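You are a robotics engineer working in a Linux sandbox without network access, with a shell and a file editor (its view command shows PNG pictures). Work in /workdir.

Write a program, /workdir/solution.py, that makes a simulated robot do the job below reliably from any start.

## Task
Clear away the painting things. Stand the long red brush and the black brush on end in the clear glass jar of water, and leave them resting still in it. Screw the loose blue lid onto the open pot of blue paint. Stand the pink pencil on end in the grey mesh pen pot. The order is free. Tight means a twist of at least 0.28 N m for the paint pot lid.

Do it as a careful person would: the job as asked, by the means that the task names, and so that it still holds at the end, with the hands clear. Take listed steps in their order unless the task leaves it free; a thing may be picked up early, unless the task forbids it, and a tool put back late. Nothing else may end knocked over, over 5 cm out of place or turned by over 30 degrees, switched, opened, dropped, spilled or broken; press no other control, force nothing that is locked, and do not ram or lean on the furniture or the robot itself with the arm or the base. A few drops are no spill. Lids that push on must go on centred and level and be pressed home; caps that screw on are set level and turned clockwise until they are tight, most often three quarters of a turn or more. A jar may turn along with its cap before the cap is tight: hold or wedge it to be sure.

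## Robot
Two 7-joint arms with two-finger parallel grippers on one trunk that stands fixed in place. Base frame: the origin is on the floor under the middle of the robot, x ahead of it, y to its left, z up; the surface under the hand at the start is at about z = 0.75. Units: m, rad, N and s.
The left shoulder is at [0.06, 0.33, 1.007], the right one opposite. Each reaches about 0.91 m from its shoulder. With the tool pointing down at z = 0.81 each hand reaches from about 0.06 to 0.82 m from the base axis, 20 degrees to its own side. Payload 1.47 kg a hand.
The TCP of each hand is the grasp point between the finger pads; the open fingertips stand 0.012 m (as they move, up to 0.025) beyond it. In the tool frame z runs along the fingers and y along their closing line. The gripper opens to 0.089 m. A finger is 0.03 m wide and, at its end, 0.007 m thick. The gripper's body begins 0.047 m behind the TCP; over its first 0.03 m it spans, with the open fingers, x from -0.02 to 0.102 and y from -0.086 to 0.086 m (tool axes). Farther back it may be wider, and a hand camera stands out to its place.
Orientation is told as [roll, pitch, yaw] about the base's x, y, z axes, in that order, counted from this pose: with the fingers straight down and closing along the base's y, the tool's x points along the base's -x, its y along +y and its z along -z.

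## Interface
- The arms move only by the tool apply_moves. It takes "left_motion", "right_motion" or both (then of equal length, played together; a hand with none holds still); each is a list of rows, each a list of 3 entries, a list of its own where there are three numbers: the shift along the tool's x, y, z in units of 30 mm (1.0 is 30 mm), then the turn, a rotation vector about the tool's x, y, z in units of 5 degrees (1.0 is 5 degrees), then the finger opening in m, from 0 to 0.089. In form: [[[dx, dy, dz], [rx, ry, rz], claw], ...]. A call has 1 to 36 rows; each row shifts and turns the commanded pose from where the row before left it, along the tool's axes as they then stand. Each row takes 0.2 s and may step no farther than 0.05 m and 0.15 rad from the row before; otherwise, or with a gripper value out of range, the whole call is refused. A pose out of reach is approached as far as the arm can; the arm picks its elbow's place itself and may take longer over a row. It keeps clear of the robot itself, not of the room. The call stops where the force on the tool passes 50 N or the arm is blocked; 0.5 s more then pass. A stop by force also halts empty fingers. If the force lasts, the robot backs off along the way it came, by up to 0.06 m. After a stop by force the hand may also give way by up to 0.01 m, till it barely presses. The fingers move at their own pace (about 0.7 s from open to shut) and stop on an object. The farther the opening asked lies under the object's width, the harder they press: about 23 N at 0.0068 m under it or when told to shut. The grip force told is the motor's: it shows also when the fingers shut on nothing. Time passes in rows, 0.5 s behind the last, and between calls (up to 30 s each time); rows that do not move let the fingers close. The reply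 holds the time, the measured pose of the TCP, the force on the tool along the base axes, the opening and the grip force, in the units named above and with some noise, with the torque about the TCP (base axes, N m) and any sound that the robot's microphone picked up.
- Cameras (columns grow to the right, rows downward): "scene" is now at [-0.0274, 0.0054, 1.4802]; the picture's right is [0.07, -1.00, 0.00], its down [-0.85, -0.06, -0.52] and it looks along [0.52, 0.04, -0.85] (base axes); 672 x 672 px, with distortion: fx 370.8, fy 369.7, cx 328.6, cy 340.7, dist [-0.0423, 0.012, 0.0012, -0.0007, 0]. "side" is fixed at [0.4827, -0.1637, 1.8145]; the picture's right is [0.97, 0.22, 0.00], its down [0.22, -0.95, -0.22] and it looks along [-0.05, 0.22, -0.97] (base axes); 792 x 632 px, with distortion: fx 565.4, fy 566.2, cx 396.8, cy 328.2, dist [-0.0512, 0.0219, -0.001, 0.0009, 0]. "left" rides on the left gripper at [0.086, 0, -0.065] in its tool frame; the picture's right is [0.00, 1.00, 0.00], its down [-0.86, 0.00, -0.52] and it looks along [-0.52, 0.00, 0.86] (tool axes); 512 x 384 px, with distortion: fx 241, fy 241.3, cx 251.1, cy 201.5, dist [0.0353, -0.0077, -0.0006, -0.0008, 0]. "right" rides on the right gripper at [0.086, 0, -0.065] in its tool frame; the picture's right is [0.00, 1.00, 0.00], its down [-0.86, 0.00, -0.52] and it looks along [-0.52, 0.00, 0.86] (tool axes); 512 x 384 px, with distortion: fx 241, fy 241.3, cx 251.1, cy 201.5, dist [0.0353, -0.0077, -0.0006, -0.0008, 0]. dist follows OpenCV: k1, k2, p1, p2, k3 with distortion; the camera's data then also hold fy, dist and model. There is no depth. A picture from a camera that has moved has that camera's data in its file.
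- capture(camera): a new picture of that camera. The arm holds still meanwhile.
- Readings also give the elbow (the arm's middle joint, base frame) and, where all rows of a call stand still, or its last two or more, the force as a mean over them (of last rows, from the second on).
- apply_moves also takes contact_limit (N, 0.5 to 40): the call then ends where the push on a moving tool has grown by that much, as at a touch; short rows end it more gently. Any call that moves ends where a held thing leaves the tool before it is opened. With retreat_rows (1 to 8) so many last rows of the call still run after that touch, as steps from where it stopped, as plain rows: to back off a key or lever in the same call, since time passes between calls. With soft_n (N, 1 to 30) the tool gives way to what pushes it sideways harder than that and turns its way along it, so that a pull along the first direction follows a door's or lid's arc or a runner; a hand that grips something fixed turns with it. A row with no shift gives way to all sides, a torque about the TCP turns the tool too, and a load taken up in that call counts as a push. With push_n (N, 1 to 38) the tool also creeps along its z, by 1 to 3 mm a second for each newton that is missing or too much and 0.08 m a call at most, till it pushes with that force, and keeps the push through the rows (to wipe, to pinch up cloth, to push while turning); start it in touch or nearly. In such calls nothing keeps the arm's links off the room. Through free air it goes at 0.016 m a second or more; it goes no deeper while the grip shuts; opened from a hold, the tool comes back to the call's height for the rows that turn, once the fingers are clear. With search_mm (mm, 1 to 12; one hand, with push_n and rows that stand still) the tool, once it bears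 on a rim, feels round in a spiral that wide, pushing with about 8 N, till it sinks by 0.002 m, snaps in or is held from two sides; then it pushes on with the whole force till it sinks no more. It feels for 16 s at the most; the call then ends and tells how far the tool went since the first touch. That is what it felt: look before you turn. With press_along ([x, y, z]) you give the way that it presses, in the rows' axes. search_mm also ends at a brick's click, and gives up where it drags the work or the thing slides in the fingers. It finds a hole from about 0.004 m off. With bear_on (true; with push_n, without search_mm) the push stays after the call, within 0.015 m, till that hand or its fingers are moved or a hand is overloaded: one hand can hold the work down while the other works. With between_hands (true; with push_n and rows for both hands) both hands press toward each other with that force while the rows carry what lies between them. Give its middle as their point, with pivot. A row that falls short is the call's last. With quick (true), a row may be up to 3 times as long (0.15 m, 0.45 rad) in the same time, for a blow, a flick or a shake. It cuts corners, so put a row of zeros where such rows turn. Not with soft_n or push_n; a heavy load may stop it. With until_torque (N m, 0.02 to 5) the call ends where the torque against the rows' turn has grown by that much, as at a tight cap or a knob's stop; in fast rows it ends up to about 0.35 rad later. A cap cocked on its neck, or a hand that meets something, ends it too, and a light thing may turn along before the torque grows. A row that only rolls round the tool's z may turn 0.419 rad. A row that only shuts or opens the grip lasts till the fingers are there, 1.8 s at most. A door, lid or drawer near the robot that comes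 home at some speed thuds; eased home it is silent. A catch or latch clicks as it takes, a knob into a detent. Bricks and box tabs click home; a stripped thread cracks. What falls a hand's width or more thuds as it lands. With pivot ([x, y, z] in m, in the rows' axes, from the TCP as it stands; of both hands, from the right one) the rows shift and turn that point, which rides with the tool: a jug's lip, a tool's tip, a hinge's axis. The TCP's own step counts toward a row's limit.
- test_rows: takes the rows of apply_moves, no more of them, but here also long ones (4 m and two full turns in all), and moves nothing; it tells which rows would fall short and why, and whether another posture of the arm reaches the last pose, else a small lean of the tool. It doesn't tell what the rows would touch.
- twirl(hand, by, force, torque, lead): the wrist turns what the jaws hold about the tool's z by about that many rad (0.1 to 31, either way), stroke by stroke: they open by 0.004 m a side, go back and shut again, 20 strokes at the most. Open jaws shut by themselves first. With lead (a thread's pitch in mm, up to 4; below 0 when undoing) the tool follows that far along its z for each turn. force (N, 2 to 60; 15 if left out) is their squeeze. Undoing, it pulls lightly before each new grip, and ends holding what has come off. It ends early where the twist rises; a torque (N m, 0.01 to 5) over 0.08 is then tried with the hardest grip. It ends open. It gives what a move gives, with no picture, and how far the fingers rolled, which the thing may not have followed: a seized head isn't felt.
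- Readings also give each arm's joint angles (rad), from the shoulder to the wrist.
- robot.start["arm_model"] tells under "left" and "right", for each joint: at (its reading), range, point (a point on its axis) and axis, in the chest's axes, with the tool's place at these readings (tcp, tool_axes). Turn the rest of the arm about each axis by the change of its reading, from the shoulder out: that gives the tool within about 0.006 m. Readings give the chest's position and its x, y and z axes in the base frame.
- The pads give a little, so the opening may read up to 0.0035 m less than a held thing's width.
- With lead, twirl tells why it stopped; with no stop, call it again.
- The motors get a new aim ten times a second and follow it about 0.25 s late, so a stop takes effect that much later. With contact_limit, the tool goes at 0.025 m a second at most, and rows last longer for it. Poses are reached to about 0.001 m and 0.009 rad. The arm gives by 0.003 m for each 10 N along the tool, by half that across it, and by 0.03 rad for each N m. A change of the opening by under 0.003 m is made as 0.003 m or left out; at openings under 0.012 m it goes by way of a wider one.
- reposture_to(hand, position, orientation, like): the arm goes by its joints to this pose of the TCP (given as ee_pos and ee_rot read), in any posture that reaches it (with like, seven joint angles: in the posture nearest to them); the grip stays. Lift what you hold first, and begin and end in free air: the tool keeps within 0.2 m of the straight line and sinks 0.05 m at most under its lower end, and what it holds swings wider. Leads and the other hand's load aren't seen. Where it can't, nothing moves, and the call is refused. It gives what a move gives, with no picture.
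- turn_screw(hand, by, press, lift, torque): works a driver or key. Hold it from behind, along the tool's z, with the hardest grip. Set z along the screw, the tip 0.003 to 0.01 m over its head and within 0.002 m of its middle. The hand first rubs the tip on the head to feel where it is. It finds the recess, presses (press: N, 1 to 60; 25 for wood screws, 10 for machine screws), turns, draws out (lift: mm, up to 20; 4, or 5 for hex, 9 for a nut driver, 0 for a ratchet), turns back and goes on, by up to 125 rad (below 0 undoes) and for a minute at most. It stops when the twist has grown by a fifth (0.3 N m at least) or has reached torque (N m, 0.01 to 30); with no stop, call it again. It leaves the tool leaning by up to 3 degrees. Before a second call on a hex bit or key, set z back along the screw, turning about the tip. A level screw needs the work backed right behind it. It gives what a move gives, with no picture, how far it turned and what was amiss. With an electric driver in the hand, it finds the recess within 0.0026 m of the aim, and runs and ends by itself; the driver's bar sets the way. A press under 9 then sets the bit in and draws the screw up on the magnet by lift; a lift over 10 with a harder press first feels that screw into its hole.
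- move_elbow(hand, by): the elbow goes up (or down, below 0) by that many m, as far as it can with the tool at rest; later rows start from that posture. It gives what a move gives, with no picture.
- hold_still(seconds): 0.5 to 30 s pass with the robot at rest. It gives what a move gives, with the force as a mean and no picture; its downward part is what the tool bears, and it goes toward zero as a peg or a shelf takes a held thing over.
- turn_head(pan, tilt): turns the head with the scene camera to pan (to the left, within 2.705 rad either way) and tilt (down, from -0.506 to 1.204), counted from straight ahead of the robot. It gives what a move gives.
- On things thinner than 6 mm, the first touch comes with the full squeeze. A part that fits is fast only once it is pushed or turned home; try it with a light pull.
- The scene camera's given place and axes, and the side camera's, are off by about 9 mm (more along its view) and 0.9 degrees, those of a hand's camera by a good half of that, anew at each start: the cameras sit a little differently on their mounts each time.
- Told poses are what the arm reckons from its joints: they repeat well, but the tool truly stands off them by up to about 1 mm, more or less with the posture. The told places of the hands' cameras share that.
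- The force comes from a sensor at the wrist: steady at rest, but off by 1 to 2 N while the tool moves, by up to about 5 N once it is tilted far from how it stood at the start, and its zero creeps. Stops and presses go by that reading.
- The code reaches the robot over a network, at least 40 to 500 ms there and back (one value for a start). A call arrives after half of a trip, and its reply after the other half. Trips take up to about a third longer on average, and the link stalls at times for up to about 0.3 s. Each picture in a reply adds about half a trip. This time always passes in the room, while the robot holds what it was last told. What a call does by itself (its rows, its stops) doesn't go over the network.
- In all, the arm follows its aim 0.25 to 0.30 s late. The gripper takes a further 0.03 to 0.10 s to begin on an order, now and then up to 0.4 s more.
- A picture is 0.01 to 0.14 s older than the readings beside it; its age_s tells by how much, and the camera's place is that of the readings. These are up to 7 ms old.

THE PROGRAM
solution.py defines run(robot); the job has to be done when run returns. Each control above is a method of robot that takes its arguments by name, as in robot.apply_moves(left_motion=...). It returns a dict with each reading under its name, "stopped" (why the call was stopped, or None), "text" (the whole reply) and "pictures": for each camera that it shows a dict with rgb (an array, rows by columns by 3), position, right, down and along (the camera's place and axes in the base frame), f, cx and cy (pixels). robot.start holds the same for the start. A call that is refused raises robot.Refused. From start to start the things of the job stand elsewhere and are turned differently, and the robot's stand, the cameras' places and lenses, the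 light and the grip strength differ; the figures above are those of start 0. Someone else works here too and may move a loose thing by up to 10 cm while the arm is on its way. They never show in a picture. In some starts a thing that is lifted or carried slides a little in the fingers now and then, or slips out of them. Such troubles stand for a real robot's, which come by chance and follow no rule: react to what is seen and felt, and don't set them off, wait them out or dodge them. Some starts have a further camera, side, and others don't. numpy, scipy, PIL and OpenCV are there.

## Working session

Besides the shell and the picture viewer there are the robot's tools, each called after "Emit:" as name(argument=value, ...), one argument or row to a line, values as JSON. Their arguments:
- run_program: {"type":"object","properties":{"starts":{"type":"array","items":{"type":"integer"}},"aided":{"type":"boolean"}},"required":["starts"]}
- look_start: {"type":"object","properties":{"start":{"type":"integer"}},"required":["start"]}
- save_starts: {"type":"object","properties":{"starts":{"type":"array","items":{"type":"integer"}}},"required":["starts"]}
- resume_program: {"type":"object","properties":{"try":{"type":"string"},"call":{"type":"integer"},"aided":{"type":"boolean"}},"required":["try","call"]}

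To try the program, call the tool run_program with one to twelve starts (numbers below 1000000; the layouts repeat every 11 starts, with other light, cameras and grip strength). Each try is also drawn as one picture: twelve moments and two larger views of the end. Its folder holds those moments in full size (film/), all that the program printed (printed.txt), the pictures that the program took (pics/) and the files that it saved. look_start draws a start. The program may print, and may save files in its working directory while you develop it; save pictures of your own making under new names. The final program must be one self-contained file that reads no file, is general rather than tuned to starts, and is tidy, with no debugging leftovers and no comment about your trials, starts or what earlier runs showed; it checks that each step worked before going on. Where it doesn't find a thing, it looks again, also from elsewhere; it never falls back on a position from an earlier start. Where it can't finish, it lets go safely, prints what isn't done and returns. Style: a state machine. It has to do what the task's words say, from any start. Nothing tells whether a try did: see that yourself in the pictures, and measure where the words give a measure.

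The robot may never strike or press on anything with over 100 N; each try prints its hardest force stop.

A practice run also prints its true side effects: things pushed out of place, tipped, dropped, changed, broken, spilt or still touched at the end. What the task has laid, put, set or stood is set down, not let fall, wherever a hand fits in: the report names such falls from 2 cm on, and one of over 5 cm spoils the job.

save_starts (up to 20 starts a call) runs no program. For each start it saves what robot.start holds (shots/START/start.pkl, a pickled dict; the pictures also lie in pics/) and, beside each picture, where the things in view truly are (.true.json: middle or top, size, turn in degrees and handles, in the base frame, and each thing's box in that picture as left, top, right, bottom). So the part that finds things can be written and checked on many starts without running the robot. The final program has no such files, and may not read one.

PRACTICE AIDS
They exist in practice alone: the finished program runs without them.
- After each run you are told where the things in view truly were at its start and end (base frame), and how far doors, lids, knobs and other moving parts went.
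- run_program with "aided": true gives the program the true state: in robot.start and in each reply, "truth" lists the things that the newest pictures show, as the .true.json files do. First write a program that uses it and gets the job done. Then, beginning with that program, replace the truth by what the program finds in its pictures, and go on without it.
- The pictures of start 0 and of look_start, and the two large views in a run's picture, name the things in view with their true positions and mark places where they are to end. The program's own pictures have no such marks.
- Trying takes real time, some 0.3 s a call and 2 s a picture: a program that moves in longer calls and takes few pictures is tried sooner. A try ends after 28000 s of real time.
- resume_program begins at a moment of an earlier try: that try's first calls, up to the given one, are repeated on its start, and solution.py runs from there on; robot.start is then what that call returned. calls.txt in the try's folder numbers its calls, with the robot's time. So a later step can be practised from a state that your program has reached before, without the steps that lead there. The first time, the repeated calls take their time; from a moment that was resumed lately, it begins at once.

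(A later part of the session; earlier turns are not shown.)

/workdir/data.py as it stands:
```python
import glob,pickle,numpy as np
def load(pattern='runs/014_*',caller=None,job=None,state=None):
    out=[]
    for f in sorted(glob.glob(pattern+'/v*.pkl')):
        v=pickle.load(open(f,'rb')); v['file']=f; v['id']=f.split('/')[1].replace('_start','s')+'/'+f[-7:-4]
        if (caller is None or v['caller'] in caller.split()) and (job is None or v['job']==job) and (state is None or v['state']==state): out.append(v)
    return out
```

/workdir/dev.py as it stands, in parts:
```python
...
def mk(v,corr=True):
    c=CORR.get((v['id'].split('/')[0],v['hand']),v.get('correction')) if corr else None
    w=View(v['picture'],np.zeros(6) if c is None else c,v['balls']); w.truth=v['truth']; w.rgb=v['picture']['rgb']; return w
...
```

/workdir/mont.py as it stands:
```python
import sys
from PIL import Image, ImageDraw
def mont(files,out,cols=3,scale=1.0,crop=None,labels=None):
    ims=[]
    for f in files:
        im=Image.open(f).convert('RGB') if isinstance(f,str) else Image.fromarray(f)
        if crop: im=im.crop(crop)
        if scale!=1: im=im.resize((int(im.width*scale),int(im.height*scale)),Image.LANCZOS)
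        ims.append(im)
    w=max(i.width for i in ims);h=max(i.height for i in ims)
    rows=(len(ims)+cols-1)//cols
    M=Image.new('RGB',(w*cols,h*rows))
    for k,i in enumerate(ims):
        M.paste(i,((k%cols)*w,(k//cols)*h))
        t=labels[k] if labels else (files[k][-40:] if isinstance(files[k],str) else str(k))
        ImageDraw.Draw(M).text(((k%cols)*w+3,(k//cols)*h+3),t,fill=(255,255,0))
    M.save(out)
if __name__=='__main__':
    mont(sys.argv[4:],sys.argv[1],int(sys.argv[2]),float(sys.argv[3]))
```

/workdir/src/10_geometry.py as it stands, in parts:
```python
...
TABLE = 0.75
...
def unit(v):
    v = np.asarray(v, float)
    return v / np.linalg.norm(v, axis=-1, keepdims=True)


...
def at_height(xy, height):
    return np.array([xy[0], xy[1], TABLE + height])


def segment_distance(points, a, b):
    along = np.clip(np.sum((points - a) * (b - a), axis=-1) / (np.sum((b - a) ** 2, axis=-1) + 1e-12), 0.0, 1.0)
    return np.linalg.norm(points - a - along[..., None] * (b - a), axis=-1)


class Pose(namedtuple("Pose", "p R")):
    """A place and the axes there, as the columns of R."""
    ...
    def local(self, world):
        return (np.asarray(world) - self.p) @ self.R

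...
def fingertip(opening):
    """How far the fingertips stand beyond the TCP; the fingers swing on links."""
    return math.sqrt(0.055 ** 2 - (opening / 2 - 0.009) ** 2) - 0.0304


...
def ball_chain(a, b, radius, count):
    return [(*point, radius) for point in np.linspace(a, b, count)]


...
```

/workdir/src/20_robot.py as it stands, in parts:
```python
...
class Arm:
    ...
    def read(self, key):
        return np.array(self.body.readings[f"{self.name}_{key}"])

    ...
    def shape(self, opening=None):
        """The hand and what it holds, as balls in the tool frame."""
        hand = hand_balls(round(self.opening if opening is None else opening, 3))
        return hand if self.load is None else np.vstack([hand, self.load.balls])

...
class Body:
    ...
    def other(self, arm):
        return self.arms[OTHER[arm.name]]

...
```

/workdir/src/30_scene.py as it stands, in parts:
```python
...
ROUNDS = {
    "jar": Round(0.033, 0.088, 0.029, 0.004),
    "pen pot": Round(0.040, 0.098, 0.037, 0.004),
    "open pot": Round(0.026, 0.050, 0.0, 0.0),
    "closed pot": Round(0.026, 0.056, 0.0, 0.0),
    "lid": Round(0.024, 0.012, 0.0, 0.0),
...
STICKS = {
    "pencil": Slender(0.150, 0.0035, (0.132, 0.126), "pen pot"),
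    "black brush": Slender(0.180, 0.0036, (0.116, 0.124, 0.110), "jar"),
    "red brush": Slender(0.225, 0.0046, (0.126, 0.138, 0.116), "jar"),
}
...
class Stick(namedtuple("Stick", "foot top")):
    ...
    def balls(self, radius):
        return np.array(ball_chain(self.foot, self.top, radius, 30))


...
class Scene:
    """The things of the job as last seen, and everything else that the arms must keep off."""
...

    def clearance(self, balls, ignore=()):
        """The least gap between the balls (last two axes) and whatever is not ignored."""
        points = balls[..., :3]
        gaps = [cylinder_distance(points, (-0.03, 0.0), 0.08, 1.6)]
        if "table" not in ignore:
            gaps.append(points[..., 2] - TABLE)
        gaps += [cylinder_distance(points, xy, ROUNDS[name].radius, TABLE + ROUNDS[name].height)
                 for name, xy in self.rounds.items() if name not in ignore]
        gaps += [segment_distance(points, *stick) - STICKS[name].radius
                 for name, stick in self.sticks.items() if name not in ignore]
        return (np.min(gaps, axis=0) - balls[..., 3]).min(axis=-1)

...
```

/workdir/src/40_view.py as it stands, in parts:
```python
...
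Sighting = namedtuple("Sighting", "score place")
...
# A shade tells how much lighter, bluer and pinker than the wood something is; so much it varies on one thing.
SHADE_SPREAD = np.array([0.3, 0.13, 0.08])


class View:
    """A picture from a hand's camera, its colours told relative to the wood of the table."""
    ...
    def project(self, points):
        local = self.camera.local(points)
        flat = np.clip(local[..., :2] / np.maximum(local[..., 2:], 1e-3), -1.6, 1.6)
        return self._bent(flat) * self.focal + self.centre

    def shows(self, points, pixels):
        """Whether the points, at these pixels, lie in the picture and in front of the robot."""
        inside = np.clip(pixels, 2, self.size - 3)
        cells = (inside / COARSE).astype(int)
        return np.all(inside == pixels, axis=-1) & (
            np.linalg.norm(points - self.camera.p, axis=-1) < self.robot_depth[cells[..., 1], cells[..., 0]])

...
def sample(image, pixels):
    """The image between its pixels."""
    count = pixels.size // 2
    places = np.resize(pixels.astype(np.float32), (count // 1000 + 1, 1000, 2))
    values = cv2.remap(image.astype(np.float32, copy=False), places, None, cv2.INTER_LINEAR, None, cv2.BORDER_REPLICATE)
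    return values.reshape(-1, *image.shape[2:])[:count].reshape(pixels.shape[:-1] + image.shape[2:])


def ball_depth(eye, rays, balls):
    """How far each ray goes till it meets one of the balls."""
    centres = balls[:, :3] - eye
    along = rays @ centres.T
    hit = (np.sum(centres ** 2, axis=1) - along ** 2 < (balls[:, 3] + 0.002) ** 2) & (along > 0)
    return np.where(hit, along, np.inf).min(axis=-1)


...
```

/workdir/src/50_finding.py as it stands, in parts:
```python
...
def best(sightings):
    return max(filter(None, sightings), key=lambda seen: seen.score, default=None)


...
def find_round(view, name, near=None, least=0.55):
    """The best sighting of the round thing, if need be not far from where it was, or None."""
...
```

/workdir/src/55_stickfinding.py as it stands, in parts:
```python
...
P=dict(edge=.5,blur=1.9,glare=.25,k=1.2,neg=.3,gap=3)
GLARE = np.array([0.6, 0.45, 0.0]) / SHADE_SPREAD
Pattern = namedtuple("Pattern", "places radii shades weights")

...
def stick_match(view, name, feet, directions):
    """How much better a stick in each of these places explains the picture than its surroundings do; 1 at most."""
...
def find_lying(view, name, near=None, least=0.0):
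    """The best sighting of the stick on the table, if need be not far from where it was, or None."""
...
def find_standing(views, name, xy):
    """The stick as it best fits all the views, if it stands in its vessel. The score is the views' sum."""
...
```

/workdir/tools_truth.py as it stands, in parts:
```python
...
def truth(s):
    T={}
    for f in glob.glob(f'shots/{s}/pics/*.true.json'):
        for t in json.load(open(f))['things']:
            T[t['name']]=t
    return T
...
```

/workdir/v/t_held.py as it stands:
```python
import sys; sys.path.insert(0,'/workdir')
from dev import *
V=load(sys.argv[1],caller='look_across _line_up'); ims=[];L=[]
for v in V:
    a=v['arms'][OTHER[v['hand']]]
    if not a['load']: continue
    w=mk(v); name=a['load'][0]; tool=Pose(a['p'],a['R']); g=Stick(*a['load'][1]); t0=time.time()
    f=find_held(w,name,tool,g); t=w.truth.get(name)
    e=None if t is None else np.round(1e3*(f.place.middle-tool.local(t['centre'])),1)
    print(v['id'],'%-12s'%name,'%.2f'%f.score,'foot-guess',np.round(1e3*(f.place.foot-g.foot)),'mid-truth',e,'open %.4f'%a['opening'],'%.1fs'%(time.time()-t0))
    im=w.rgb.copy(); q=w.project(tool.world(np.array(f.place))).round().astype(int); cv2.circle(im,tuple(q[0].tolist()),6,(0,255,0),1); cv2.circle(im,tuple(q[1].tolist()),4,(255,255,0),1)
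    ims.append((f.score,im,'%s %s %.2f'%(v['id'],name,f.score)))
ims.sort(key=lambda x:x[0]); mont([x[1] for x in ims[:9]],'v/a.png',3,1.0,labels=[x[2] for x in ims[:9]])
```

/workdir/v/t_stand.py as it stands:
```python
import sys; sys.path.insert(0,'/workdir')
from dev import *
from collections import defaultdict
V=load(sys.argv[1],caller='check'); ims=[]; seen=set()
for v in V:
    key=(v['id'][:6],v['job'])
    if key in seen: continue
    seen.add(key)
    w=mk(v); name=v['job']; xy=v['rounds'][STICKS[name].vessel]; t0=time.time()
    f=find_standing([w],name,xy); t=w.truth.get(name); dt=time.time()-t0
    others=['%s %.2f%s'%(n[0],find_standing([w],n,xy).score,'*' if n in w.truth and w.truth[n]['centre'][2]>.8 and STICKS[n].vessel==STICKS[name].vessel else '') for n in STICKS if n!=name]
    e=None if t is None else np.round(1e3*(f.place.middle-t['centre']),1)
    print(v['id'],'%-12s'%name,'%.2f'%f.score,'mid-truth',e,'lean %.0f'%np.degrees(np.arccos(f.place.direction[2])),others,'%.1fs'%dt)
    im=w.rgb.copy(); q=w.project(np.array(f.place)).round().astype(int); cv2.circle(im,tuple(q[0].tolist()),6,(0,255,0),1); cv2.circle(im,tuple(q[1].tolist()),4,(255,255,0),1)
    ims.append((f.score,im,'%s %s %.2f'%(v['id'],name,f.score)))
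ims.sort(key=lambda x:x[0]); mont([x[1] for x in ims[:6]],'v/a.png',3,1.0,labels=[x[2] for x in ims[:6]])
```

View /workdir/v/a.png

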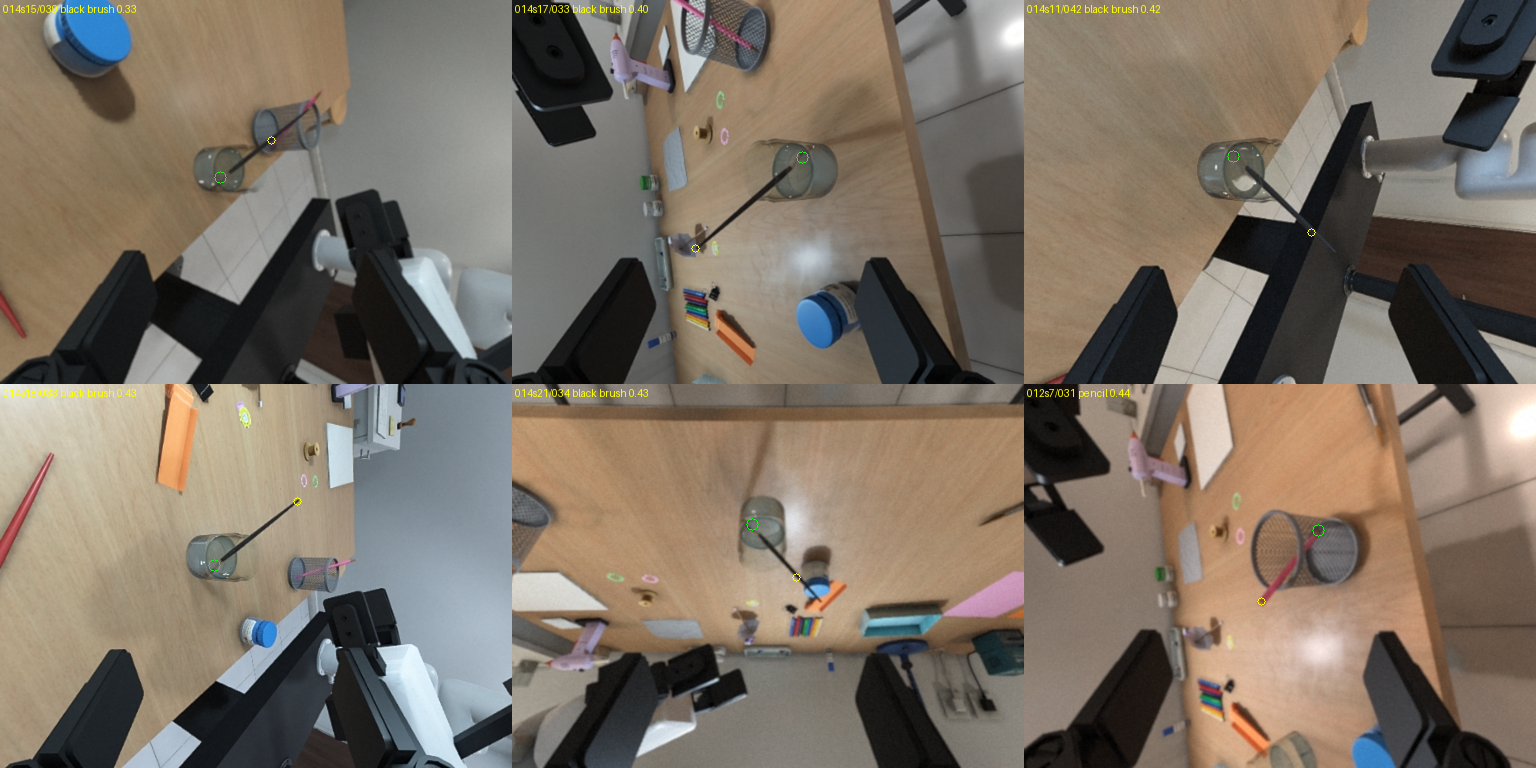

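```bash
cd /workdir
cat > src/57_reading.py <<'E'


# --------------------------------------------------------------------- reading the table


def agreed(sightings):
    """The best of the sightings of a round thing that most views agree with."""
    sightings = list(filter(None, sightings))
    return best(Sighting(seen.score + sum(other.score for other in sightings
                                          if np.linalg.norm(other.place - seen.place) < 0.02), seen.place)
                for seen in sightings)


def read_rounds(views):
    found = {name: agreed(find_round(view, name) for view in views) for name in ROUNDS}
    found.pop("open pot" if found["closed pot"] and not found["lid"] else "closed pot")
    return {name: seen.place for name, seen in found.items() if seen}


def lies_free(stick, rounds):
    """What seems to lie through a vessel is a standing stick, seen from above."""
    return all(segment_distance(at_height(xy, 0.0), *stick) > ROUNDS[name].radius - 0.004 for name, xy in rounds.items())


def read_stick(views, name, rounds):
    """The stick, lying or standing in its vessel, whichever fits all the views better. None if neither fits."""
    seen = best(seen for seen in (find_lying(view, name) for view in views) if seen and lies_free(seen.place, rounds))
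    if seen:
        foot, direction = seen.place.foot[None], seen.place.direction[None]
        seen = Sighting(max(seen.score, sum(stick_match(view, name, foot, direction)[0] for view in views)), seen.place)
    if STICKS[name].vessel in rounds:
        seen = best([seen, find_standing(views, name, rounds[STICKS[name].vessel])])
    return seen


class Clutter:
    """A map of the table: where it is bare, and where something stands that is no thing of the job."""
    CELL = 0.005
    CORNER = np.array([0.25, -0.8])

    def __init__(self, views, scene):
        cells = np.moveaxis(np.mgrid[:320, :150][::-1], 0, -1) * self.CELL + self.CORNER
        points = np.dstack([cells, np.full(cells.shape[:2], TABLE)])
        seen, bare = np.zeros((2, *cells.shape[:2]), bool)
        for view in views:
            pixels = view.project(points)
            shades = sample(cv2.GaussianBlur(view.shades, (0, 0), 1.0), pixels)
            shown = view.shows(points, pixels) & np.isinf(ball_depth(view.camera.p, unit(points - view.camera.p), scene.balls()))
            seen |= shown
            bare |= shown & (np.minimum(segment_distance(shades, 0.0, SHADOW), segment_distance(shades, 0.0, 0.3 * GLARE)) < 0.9)
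        ours = scene.clearance(np.dstack([points, np.zeros(seen.shape)])[..., None, :], ("table",)) < 0.008
        patches = cv2.connectedComponents((bare | ours).astype(np.uint8), connectivity=4)[1]
        bare = patches == np.bincount(patches[bare | ours]).argmax()
        table = cv2.fillConvexPoly(np.zeros(bare.shape, np.uint8), cv2.convexHull(np.argwhere(bare)[:, ::-1].astype(np.int32)), 1)
        odd = cv2.morphologyEx(cv2.erode(table, np.ones((7, 7))) * (seen & ~bare), cv2.MORPH_OPEN, np.ones((2, 2)))
        self.to_clutter, self.to_edge = (self.CELL * cv2.distanceTransform(mask.astype(np.uint8), cv2.DIST_L2, 3)
                                         for mask in (odd == 0, table > 0))

    def distance(self, points):
        return sample(self.to_clutter, (points[..., :2] - self.CORNER) / self.CELL)

    def inside(self, points):
        """How far the points lie inside the table's edge."""
        return sample(self.to_edge, (points[..., :2] - self.CORNER) / self.CELL)
E
python3 - <<'E'
p='/workdir/src/30_scene.py'; s=open(p).read()
s=s.replace('''    def clearance(self, balls, ignore=()):''','''    def balls(self, ignore=()):
        """The round things, roughly, as balls."""
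        chains = [ball_chain(at_height(xy, 0.005), at_height(xy, ROUNDS[name].height - 0.005), 1.15 * ROUNDS[name].radius, 4)
                  for name, xy in self.rounds.items() if name not in ignore]
        return np.reshape(chains, (-1, 4))

    def clearance(self, balls, ignore=()):''')
open(p,'w').write(s)
p='/workdir/src/40_view.py'; s=open(p).read()
s=s.replace("    return np.where(hit, along, np.inf).min(axis=-1)","    return np.where(hit, along, np.inf).min(axis=-1, initial=np.inf)")
s=s.replace("SHADE_SPREAD = np.array([0.3, 0.13, 0.08])\n","SHADE_SPREAD = np.array([0.3, 0.13, 0.08])\nGLARE = np.array([0.6, 0.45, 0.0]) / SHADE_SPREAD\nSHADOW = np.array([-0.8, -0.15, 0.0]) / SHADE_SPREAD\n")
open(p,'w').write(s)
p='/workdir/src/55_stickfinding.py'; s=open(p).read()
s=s.replace("GLARE = np.array([0.6, 0.45, 0.0]) / SHADE_SPREAD\n","")
open(p,'w').write(s)
E
cat > v/t_scene.py <<'E'
import sys; sys.path.insert(0,'/workdir')
from dev import *
V=load(sys.argv[1],caller='look_down',state='survey'); G=[]
for v in V:
    if G and G[-1][-1]['id'][:-3]==v['id'][:-3] and int(G[-1][-1]['id'][-3:])+1==int(v['id'][-3:]): G[-1].append(v)
    else: G.append([v])
if len(sys.argv)>2: G=G[eval(sys.argv[2])]
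maps=[];L=[]
for g in G:
    W=[mk(v) for v in g]; t0=time.time(); T={}
    for w in W: T.update(w.truth)
    sc=Scene(); sc.rounds=read_rounds(W); o=[]
    for n,xy in sc.rounds.items():
        t=T.get('pot' if 'pot' in n and n!='pen pot' else n); o.append('%s %.0f'%(n,1e3*np.linalg.norm(xy-t['centre'][:2])) if t else n+' ?')
    for n in STICKS:
        s=read_stick(W,n,sc.rounds); t=T.get(n)
        if s: sc.sticks[n]=s.place
        o.append('| %s %s %.2f e%.0f%s'%(n[:3],'UP' if s.place.stands else 'ly',s.score,1e3*np.linalg.norm(s.place.middle-t['centre']) if t else -1,'' if t and (t['centre'][2]>.79)==s.place.stands else ' WRONG') if s else n+' none')
    c=Clutter(W,sc); print(g[0]['id'],len(g),' '.join(o),'%.1fs'%(time.time()-t0))
    im=np.zeros(c.to_edge.shape+(3,),np.uint8); im[c.to_edge>0]=(150,110,70); im[c.to_clutter==0]=(255,255,255)
    maps.append(np.ascontiguousarray(np.rot90(im.transpose(1,0,2),2))); L.append(g[0]['id'])
mont(maps[:12],'v/a.png',3,1.5,labels=L)
E
python3 v/t_scene.py 'runs/01[24]_*'
```

```text
012s2/012 4 jar 1 pen pot 1 open pot 1 lid 1 | pen ly 1.82 e0 | bla ly 0.72 e6 | red ly 1.97 e2 5.0s
012s7/012 4 jar 0 pen pot 1 open pot 0 lid 1 | pen ly 2.62 e0 | bla ly 0.60 e2 | red ly 1.12 e2 4.7s
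014s11/012 4 jar 1 pen pot 1 open pot 1 lid 1 | pen ly 2.29 e1 | bla ly 1.68 e4 | red ly 1.12 e2 5.1s
014s11/034 4 jar 1 pen pot 1 closed pot 1 | pen UP 1.71 e3 | bla ly 1.76 e4 | red ly 1.13 e1 4.9s
014s12/012 4 jar 0 pen pot 1 open pot 1 lid 1 | pen ly 2.41 e1 | bla ly 1.18 e3 | red ly 1.00 e3 5.1s
014s12/033 4 jar 0 pen pot 1 closed pot 0 | pen UP 1.91 e1 | bla ly 1.12 e2 | red ly 0.97 e2 4.9s
014s12/038 4 jar 0 pen pot 1 closed pot 0 | pen UP 1.88 e1 | bla ly 1.11 e1 | red ly 0.96 e2 4.9s
014s12/043 4 jar 1 pen pot 1 closed pot 0 | pen UP 1.90 e1 | bla ly 0.97 e2 | red ly 1.02 e3 4.8s
014s12/054 4 jar 2 pen pot 1 closed pot 2 | pen UP 1.90 e2 | bla ly 1.03 e3 | red UP 1.11 e4 4.9s
014s12/059 4 jar 0 pen pot 1 closed pot 2 | pen UP 1.93 e2 | bla ly 1.08 e5 | red UP 1.13 e4 4.9s
014s12/067 4 jar 1 pen pot 1 closed pot 0 | pen UP 1.88 e2 | bla ly 0.98 e5 | red UP 1.12 e1 4.7s
014s14/012 4 jar 1 pen pot 1 open pot 1 lid 1 | pen ly 1.71 e2 | bla ly 0.70 e5 | red ly 1.26 e2 4.9s
014s14/027 4 jar 2 pen pot 1 closed pot 1 | pen ly 2.42 e1 | bla ly 1.23 e4 | red ly 1.61 e1 4.7s
014s14/032 4 jar 1 pen pot 1 closed pot 2 | pen ly 2.30 e2 | bla ly 1.01 e1 | red ly 1.35 e3 5.1s
014s14/037 4 jar 1 pen pot 1 closed pot 4 | pen ly 2.54 e2 | bla ly 0.80 e3 | red ly 1.05 e4 5.1s
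014s14/054 4 jar 4 pen pot 1 closed pot 1 | pen ly 2.46 e1 | bla UP 0.20 e3 | red UP 0.38 e5 5.3s
014s14/059 4 jar 3 pen pot 2 closed pot 2 | pen ly 2.53 e1 | bla UP 0.22 e3 | red UP 0.40 e5 5.2s
014s14/064 4 jar 4 pen pot 1 closed pot 1 | pen ly 2.46 e1 | bla UP 0.20 e3 | red UP 0.35 e4 5.1s
014s15/012 4 jar 1 pen pot 4 open pot 2 lid 3 | pen ly 1.84 e1 | bla ly 1.22 e3 | red ly 2.23 e4 5.4s
014s15/025 4 jar 1 pen pot 1 closed pot 6 | pen ly 1.92 e1 | bla ly 0.79 e2 | red ly 2.07 e4 5.1s
014s16/012 4 jar 2 pen pot 2 open pot 3 lid 2 | pen ly 1.91 e3 | bla ly 1.08 e1 | red ly 0.81 e2 4.9s
014s17/012 4 jar 2 pen pot 2 open pot 0 lid 1 | pen ly 1.34 e2 | bla ly 0.90 e3 | red ly 2.46 e2 5.1s
014s18/012 4 jar 1 pen pot 2 open pot 1 lid 1 | pen ly 2.62 e2 | bla ly 0.83 e3 | red ly 1.48 e2 5.3s
014s18/036 4 jar 2 pen pot 2 closed pot 1 | pen UP 2.06 e2 | bla UP 0.60 e2 | red ly 1.86 e2 5.2s
014s19/012 4 jar 2 pen pot 2 open pot 2 lid 1 | pen ly 2.38 e1 | bla ly 1.89 e3 | red ly 0.99 e4 4.8s
014s20/012 4 jar 1 pen pot 1 open pot 1 lid 1 | pen ly 2.54 e1 | bla ly 1.91 e2 | red ly 1.06 e3 4.7s
014s21/012 4 jar 1 pen pot 1 open pot 0 lid 1 | pen ly 2.34 e1 | bla ly 1.36 e3 | red ly 0.68 e5 4.9s
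```

View /workdir/v/a.png

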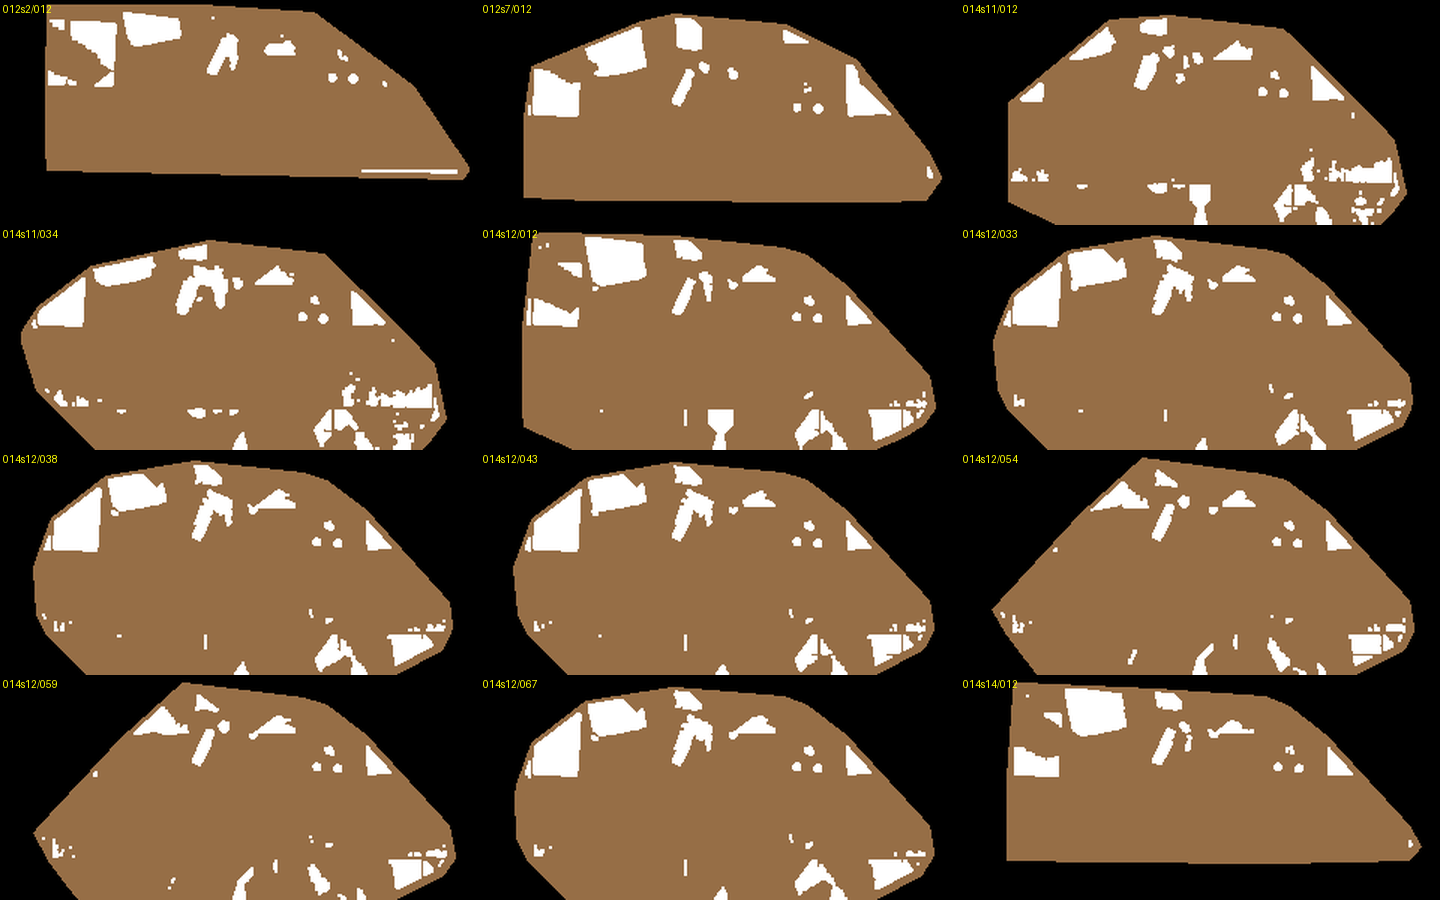

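```bash
cd /workdir && cat > v/t_round.py <<'E'
import sys; sys.path.insert(0,'/workdir')
from dev import *
from collections import defaultdict
V=load(sys.argv[1],caller=sys.argv[2]); D=defaultdict(list)
for v in V:
    w=mk(v)
    for name,xy in v['rounds'].items():
        t=w.truth.get('pot' if 'pot' in name and name!='pen pot' else name)
        needed=v['job'] in STICKS and STICKS[v['job']].vessel==name and v['state']!='take_stick'
        f=find_round(w,name,xy,0.2); ref=np.array(t['centre'][:2]) if t else xy
        D[name,v['caller'] if needed else 'other'].append((v['id'],f.score if f else 0,1e3*np.linalg.norm(f.place-ref) if f else -1))
for k in sorted(D):
    r=D[k]; good=[x for x in r if 0<=x[2]<10]
    print(k,len(r),'score',np.round(np.percentile([x[1] for x in good],[0,10,50]),2),'err',np.round(np.percentile([x[2] for x in good],[50,90,100]),1))
    if k[1]!='other': print('    low',[(x[0],round(x[1],2),round(x[2])) for x in r if x[1]<.55 or x[2]>5])
    else: print('    false',[(x[0],round(x[1],2),round(x[2])) for x in sorted(r,key=lambda x:-x[1]) if x[2]>=10][:6])
E
python3 v/t_round.py 'runs/01[24]_*' 'look_across _line_up _insert check reach_for'
```

```text
('closed pot', 'other') 180 score [0.61 0.87 1.  ] err [1.3 2.4 3.9]
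    false []
('jar', '_insert') 21 score [0.58 0.62 0.69] err [1.1 2.6 4.5]
    low []
('jar', '_line_up') 2 score [0.67 0.67 0.68] err [2.3 3.9 4.3]
    low []
('jar', 'check') 42 score [0.6  0.6  0.69] err [1.1 2.6 4.3]
    low []
('jar', 'look_across') 22 score [0.58 0.69 0.79] err [1.  2.4 4.8]
    low []
('jar', 'other') 104 score [0.27 0.34 0.68] err [1.7 4.8 7.7]
    false [('012s7/029', 0.44, 53), ('014s21/030', 0.34, 66), ('012s7/033', 0.25, 98), ('014s15/041', 0.25, 39)]
('jar', 'reach_for') 1 score [0.37 0.37 0.37] err [1.7 1.7 1.7]
    low [('014s11/031', 0.37, 2)]
('lid', 'other') 12 score [0.98 1.   1.  ] err [0.6 1.  1.2]
    false []
('open pot', 'other') 12 score [0.5  0.54 0.84] err [1.  1.7 2. ]
    false []
('pen pot', '_insert') 11 score [0.69 0.75 0.85] err [1.4 2.  2.5]
    low []
('pen pot', '_line_up') 1 score [0.85 0.85 0.85] err [1.9 1.9 1.9]
    low []
('pen pot', 'check') 22 score [0.75 0.77 0.84] err [1.5 2.1 2.5]
    low []
('pen pot', 'look_across') 11 score [0.85 0.85 0.9 ] err [1.8 2.4 2.5]
    low []
('pen pot', 'other') 147 score [0.27 0.44 0.69] err [1.9 5.6 6.4]
    false [('014s16/032', 0.22, 50)]
```

```bash
cd /workdir && grep -n -E "TAKE_STICK|STAND_STICK|!!|plan reach|sound|stopped|held" runs/014_start12/log.txt | sed -n 1,80p | cut -c1-230; python3 - <<'E'
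import sys; sys.path.insert(0,'/workdir')
from dev import *
for v in load('runs/01[24]_*',caller='_pick'):
    a=v['arms'][v['hand']]; t=v['truth'].get(v['job']); tool=Pose(a['p'],a['R'])
    print(v['id'],v['job'],v['hand'],'open %.4f'%a['opening'],'grip %.3f'%-a['load'][1][0][0],'x,y',np.round(a['p'][:2],2),t and np.round(1e3*(tool.local(t['centre'])-a['load'][1].mean(0)),1),t and round(1e3*(fingertip(a['opening'])-tool.local(t['centre'])[2]),1))
E
```

```text
23:  57.3    plan reach the lid left n 24 rank 0 cost 0.24 route 0.00 21
44: 151.6 TAKE_STICK pencil call 118 cpu 3
45: 159.6    plan reach the pencil right n 2 rank 0 cost 0.72 route 0.00 [0.132 0.   ]
48: 171.2 STAND_STICK pencil call 129 cpu 3
52: 179.8       held pencil (array([-0.0571,  0.0003,  0.022 ]), -100.0, 65) guess [-0.0569 -0.      0.0218]
58: 198.6 TAKE_STICK black brush call 147 cpu 5
59: 210.1    plan reach the black brush right n 3 rank 0 cost 1.58 route 0.88 [0.124 0.   ]
62: 220.2 STAND_STICK black brush call 160 cpu 6
64: 223.0    stopped reposture_to 163 stopped (right hand): the held thing left the tool; the commanded pose is now the measured one
65: 223.0    sound 163 heard: thud
67: 224.4 !! Setback('the right arm was stopped: stopped (right hand): the held thing left the tool; the commanded pose is now the measured one')
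76: 243.4 TAKE_STICK black brush call 178 cpu 7
77: 246.8    plan reach the black brush right n 3 rank 0 cost 2.34 route 1.70 [0.124 0.   ]
79: 256.3    stopped apply_moves 187 stopped in row 4 (right hand): the held thing left the tool; the commanded pose is now the measured one
80: 257.6 !! Setback('the right arm was stopped: stopped in row 4 (right hand): the held thing left the tool; the commanded pose is now the measured one')
89: 280.4 TAKE_STICK black brush call 202 cpu 8
90: 283.7    plan reach the black brush right n 3 rank 0 cost 2.26 route 1.70 [0.124 0.   ]
92: 292.7 !! Setback('the fingers did not close on the black brush')
101: 323.3 TAKE_STICK red brush call 225 cpu 8
102: 328.0    plan reach the red brush left n 3 rank 0 cost 0.37 route 0.00 [0.126 0.   ]
105: 337.9 STAND_STICK red brush call 236 cpu 8
109: 346.4       held red brush (array([-0.0137,  0.    ,  0.0213]), -160.0, 74) guess [-0.0132  0.      0.0219]
115: 364.7 TAKE_STICK black brush call 254 cpu 10
116: 369.7    plan reach the black brush right n 3 rank 0 cost 0.62 route 0.00 [0.116 0.   ]
118: 379.2 !! Setback('the fingers did not close on the black brush')
127: 407.8 TAKE_STICK black brush call 278 cpu 10
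128: 411.4    plan reach the black brush right n 3 rank 0 cost 0.67 route 0.00 [0.116 0.   ]
130: 420.2 !! Setback('the fingers did not close on the black brush')
139: 450.4 TAKE_STICK black brush call 301 cpu 11
140: 454.1    plan reach the black brush right n 3 rank 0 cost 0.65 route 0.00 [0.116 0.   ]
143: 464.0 STAND_STICK black brush call 311 cpu 11
147: 473.6       held black brush (array([-0.0427,  0.0002,  0.0226]), -158.0, 89) guess [-0.0427  0.      0.0227]
149: 474.9       held black brush (array([-0.0418,  0.0003,  0.0226]), -177.0, 82) guess [-0.0427  0.      0.0226]
150: 478.6    stopped reposture_to 323 stopped (right hand): the held thing left the tool; the commanded pose is now the measured one
152: 480.3 !! Setback('the right arm was stopped: stopped (right hand): the held thing left the tool; the commanded pose is now the measured one')
012s2/024 pencil right open 0.0064 grip 0.126 x,y [ 0.7  -0.17] [-0.2  0.7 -0.9] 1.7
012s2/030 black brush right open 0.0060 grip 0.116 x,y [ 0.61 -0.49] [-0.2  0.4 -0.8] 3.8
012s2/036 red brush left open 0.0081 grip 0.126 x,y [0.63 0.23] [ 0.3  0.  -0.4] 2.7
012s7/028 pencil right open 0.0064 grip 0.133 x,y [ 0.64 -0.1 ] [ 0.4  1.  -0.3] 1.1
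012s7/034 black brush right open 0.0055 grip 0.124 x,y [ 0.35 -0.38] [ 0.  -0.4 -0.2] 1.9
014s11/026 pencil right open 0.0073 grip 0.126 x,y [ 0.69 -0.16] [-0.4  0.4  0.4] 1.9
014s11/032 black brush right open 0.0059 grip 0.035 x,y [ 0.51 -0.17] [ 1.  -0.7 -0.6] 2.1
014s11/039 black brush right open 0.0059 grip 0.116 x,y [ 0.57 -0.12] [-0.6 -0.7 -0.9] 2.6
014s11/045 red brush left open 0.0081 grip 0.126 x,y [0.5  0.37] [-0.6 -0.5 -0.3] 3.7
014s12/026 pencil right open 0.0072 grip 0.132 x,y [ 0.65 -0.  ] [-0.7  0.2  0.4] 2.1
014s12/032 black brush right open 0.0056 grip 0.124 x,y [ 0.47 -0.43] [-0.1 -0.1 -0.9] 3.5
014s12/048 red brush left open 0.0081 grip 0.126 x,y [0.59 0.31] [ 0.2  0.4 -1.4] 3.9
014s12/064 black brush right open 0.0048 grip 0.115 x,y [ 0.51 -0.39] [-0.3 -0.1 -0.7] 2.2
014s14/026 pencil right open 0.0061 grip 0.131 x,y [ 0.64 -0.21] [-0.1  1.2  0.5] -0.2
014s14/042 black brush right open 0.0061 grip 0.117 x,y [ 0.56 -0.4 ] [ 1.7 -0.1 -1.5] 2.9
014s14/048 red brush left open 0.0079 grip 0.125 x,y [0.56 0.29] [-0.4  0.1 -0.4] 4.0
014s15/024 pencil right open 0.0061 grip 0.132 x,y [ 0.67 -0.16] [-0.6 -1.4  0.3] 0.6
014s15/030 pencil left open 0.0072 grip 0.132 x,y [0.6  0.03] [ 1.1  0.7 -0.7] 3.3
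014s15/036 black brush right open 0.0061 grip 0.116 x,y [ 0.62 -0.32] [-0.3 -0.9 -1.2] 3.7
014s15/042 red brush left open 0.0077 grip 0.138 x,y [0.57 0.19] [-0.1  0.2 -0.2] 3.8
014s16/024 pencil right open 0.0064 grip 0.132 x,y [ 0.64 -0.14] [ 0.8  0.7 -0. ] 2.5
014s16/030 black brush right open 0.0059 grip 0.116 x,y [ 0.46 -0.25] [-1.2  0.3 -0.6] 3.9
014s16/036 red brush left open 0.0079 grip 0.126 x,y [0.54 0.41] [-0.2 -0.3 -0.1] 4.4
014s17/024 pencil right open 0.0064 grip 0.132 x,y [ 0.73 -0.28] [-0.5 -0.2 -0.6] 1.6
014s17/030 black brush right open 0.0059 grip 0.116 x,y [ 0.49 -0.5 ] [-0.5  0.5 -0.5] 3.1
014s17/036 red brush left open 0.0081 grip 0.126 x,y [0.64 0.19] [-0.7  0.2 -1. ] 4.6
014s18/024 pencil right open 0.0073 grip 0.133 x,y [ 0.56 -0.17] [0.9 0.1 0.9] 2.5
014s18/030 black brush right open 0.0059 grip 0.116 x,y [ 0.35 -0.37] [ 0.2 -0.3  0.1] 2.0
014s18/041 red brush left open 0.0081 grip 0.125 x,y [0.52 0.32] [ 0.  -0.7 -0.9] 3.5
014s19/024 pencil right open 0.0064 grip 0.132 x,y [ 0.55 -0.09] [-0.7  0.1 -1.3] 1.8
014s19/030 black brush left open 0.0061 grip 0.116 x,y [ 0.36 -0.07] [-0.1 -0.4 -0.9] 2.5
014s19/036 red brush left open 0.0080 grip 0.126 x,y [0.53 0.38] [ 0.6 -0.2 -0.4] 3.1
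014s20/024 pencil right open 0.0072 grip 0.132 x,y [ 0.64 -0.13] [ 0.4 -0.6 -1.4] 2.8
014s20/030 black brush right open 0.0061 grip 0.116 x,y [ 0.52 -0.27] [-0.8 -0.8 -1.2] 3.8
014s20/036 red brush left open 0.0080 grip 0.126 x,y [0.56 0.33] [-0.  -0.2  0.2] 3.5
014s21/024 pencil right open 0.0071 grip 0.132 x,y [ 0.61 -0.08] [ 0.3  0.1 -0.6] 2.4
014s21/031 black brush right open 0.0060 grip 0.116 x,y [ 0.67 -0.32] [-0.5 -0.4 -0.2] 2.7
014s21/037 red brush left open 0.0080 grip 0.126 x,y [0.43 0.44] [ 0.1  0.  -0.7] 3.4
```

```bash
cd /workdir && python3 - <<'E'
import sys; sys.path.insert(0,'/workdir')
from dev import *
o=[]
for v in load('runs/01[24]_*',caller='_pick'):
    a=v['arms'][v['hand']]; z=a['load'][1][:,2]; g=-a['load'][1][0][0]; L=STICKS[v['job']].length
    zc=z[0]+(z[1]-z[0])*g/L
    o.append('%s %s %s tip %.1f tilt %.1f'%(v['id'],v['job'][:3],v['hand'][0],1e3*(zc+STICKS[v['job']].radius-fingertip(a['opening'])),np.degrees((z[1]-z[0])/L)))
for i in range(0,len(o),3): print('   '.join(o[i:i+3]))
E
sed -n 205,215p runs/014_start12/calls.txt | cut -c1-250; ls runs/014_start12 | grep -v pkl; grep -n "contact_limit" runs/014_start14/calls.txt | head -5 | cut -c1-300
```

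```text
012s2/024 pen r tip 2.7 tilt -0.0   012s2/030 bla r tip 0.6 tilt 0.1   012s2/036 red l tip 2.3 tilt -0.0
012s7/028 pen r tip 2.7 tilt -0.0   012s7/034 bla r tip 1.9 tilt 0.0   014s11/026 pen r tip 1.1 tilt -0.2
014s11/032 bla r tip 2.0 tilt 0.1   014s11/039 bla r tip 1.9 tilt 0.0   014s11/045 red l tip 1.2 tilt -0.0
014s12/026 pen r tip 1.0 tilt 0.0   014s12/032 bla r tip 1.1 tilt 0.1   014s12/048 red l tip 2.1 tilt 0.0
014s12/064 bla r tip 2.1 tilt 0.0   014s14/026 pen r tip 3.0 tilt -0.2   014s14/042 bla r tip 2.2 tilt -0.0
014s14/048 red l tip 1.0 tilt -0.0   014s15/024 pen r tip 2.5 tilt -0.1   014s15/030 pen l tip 1.0 tilt 0.1
014s15/036 bla r tip 1.0 tilt -0.1   014s15/042 red l tip 1.0 tilt 0.2   014s16/024 pen r tip 1.0 tilt -0.0
014s16/030 bla r tip 0.2 tilt 0.1   014s16/036 red l tip 0.3 tilt 0.0   014s17/024 pen r tip 2.5 tilt 0.0
014s17/030 bla r tip 1.1 tilt 0.2   014s17/036 red l tip 1.0 tilt 0.1   014s18/024 pen r tip 0.1 tilt -0.0
014s18/030 bla r tip 1.5 tilt -0.0   014s18/041 red l tip 2.0 tilt 0.1   014s19/024 pen r tip 2.9 tilt -0.1
014s19/030 bla l tip 2.0 tilt 0.0   014s19/036 red l tip 1.8 tilt 0.0   014s20/024 pen r tip 1.9 tilt -0.2
014s20/030 bla r tip 1.0 tilt -0.0   014s20/036 red l tip 0.8 tilt -0.0   014s21/024 pen r tip 1.8 tilt -0.0
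014s21/031 bla r tip 1.1 tilt 0.0   014s21/037 red l tip 1.9 tilt 0.1
205 285.6 s apply_moves
206 287.3 s apply_moves
207 290.2 s apply_moves
208 291.1 s apply_moves
209 292.7 s apply_moves
210 294.5 s apply_moves
211 295.6 s apply_moves
212 296.6 s apply_moves
213 306.7 s apply_moves
214 308.4 s apply_moves
215 311.7 s reposture_to
calls.txt
film
film.png
log.txt
pics
printed.txt
solution.py
```

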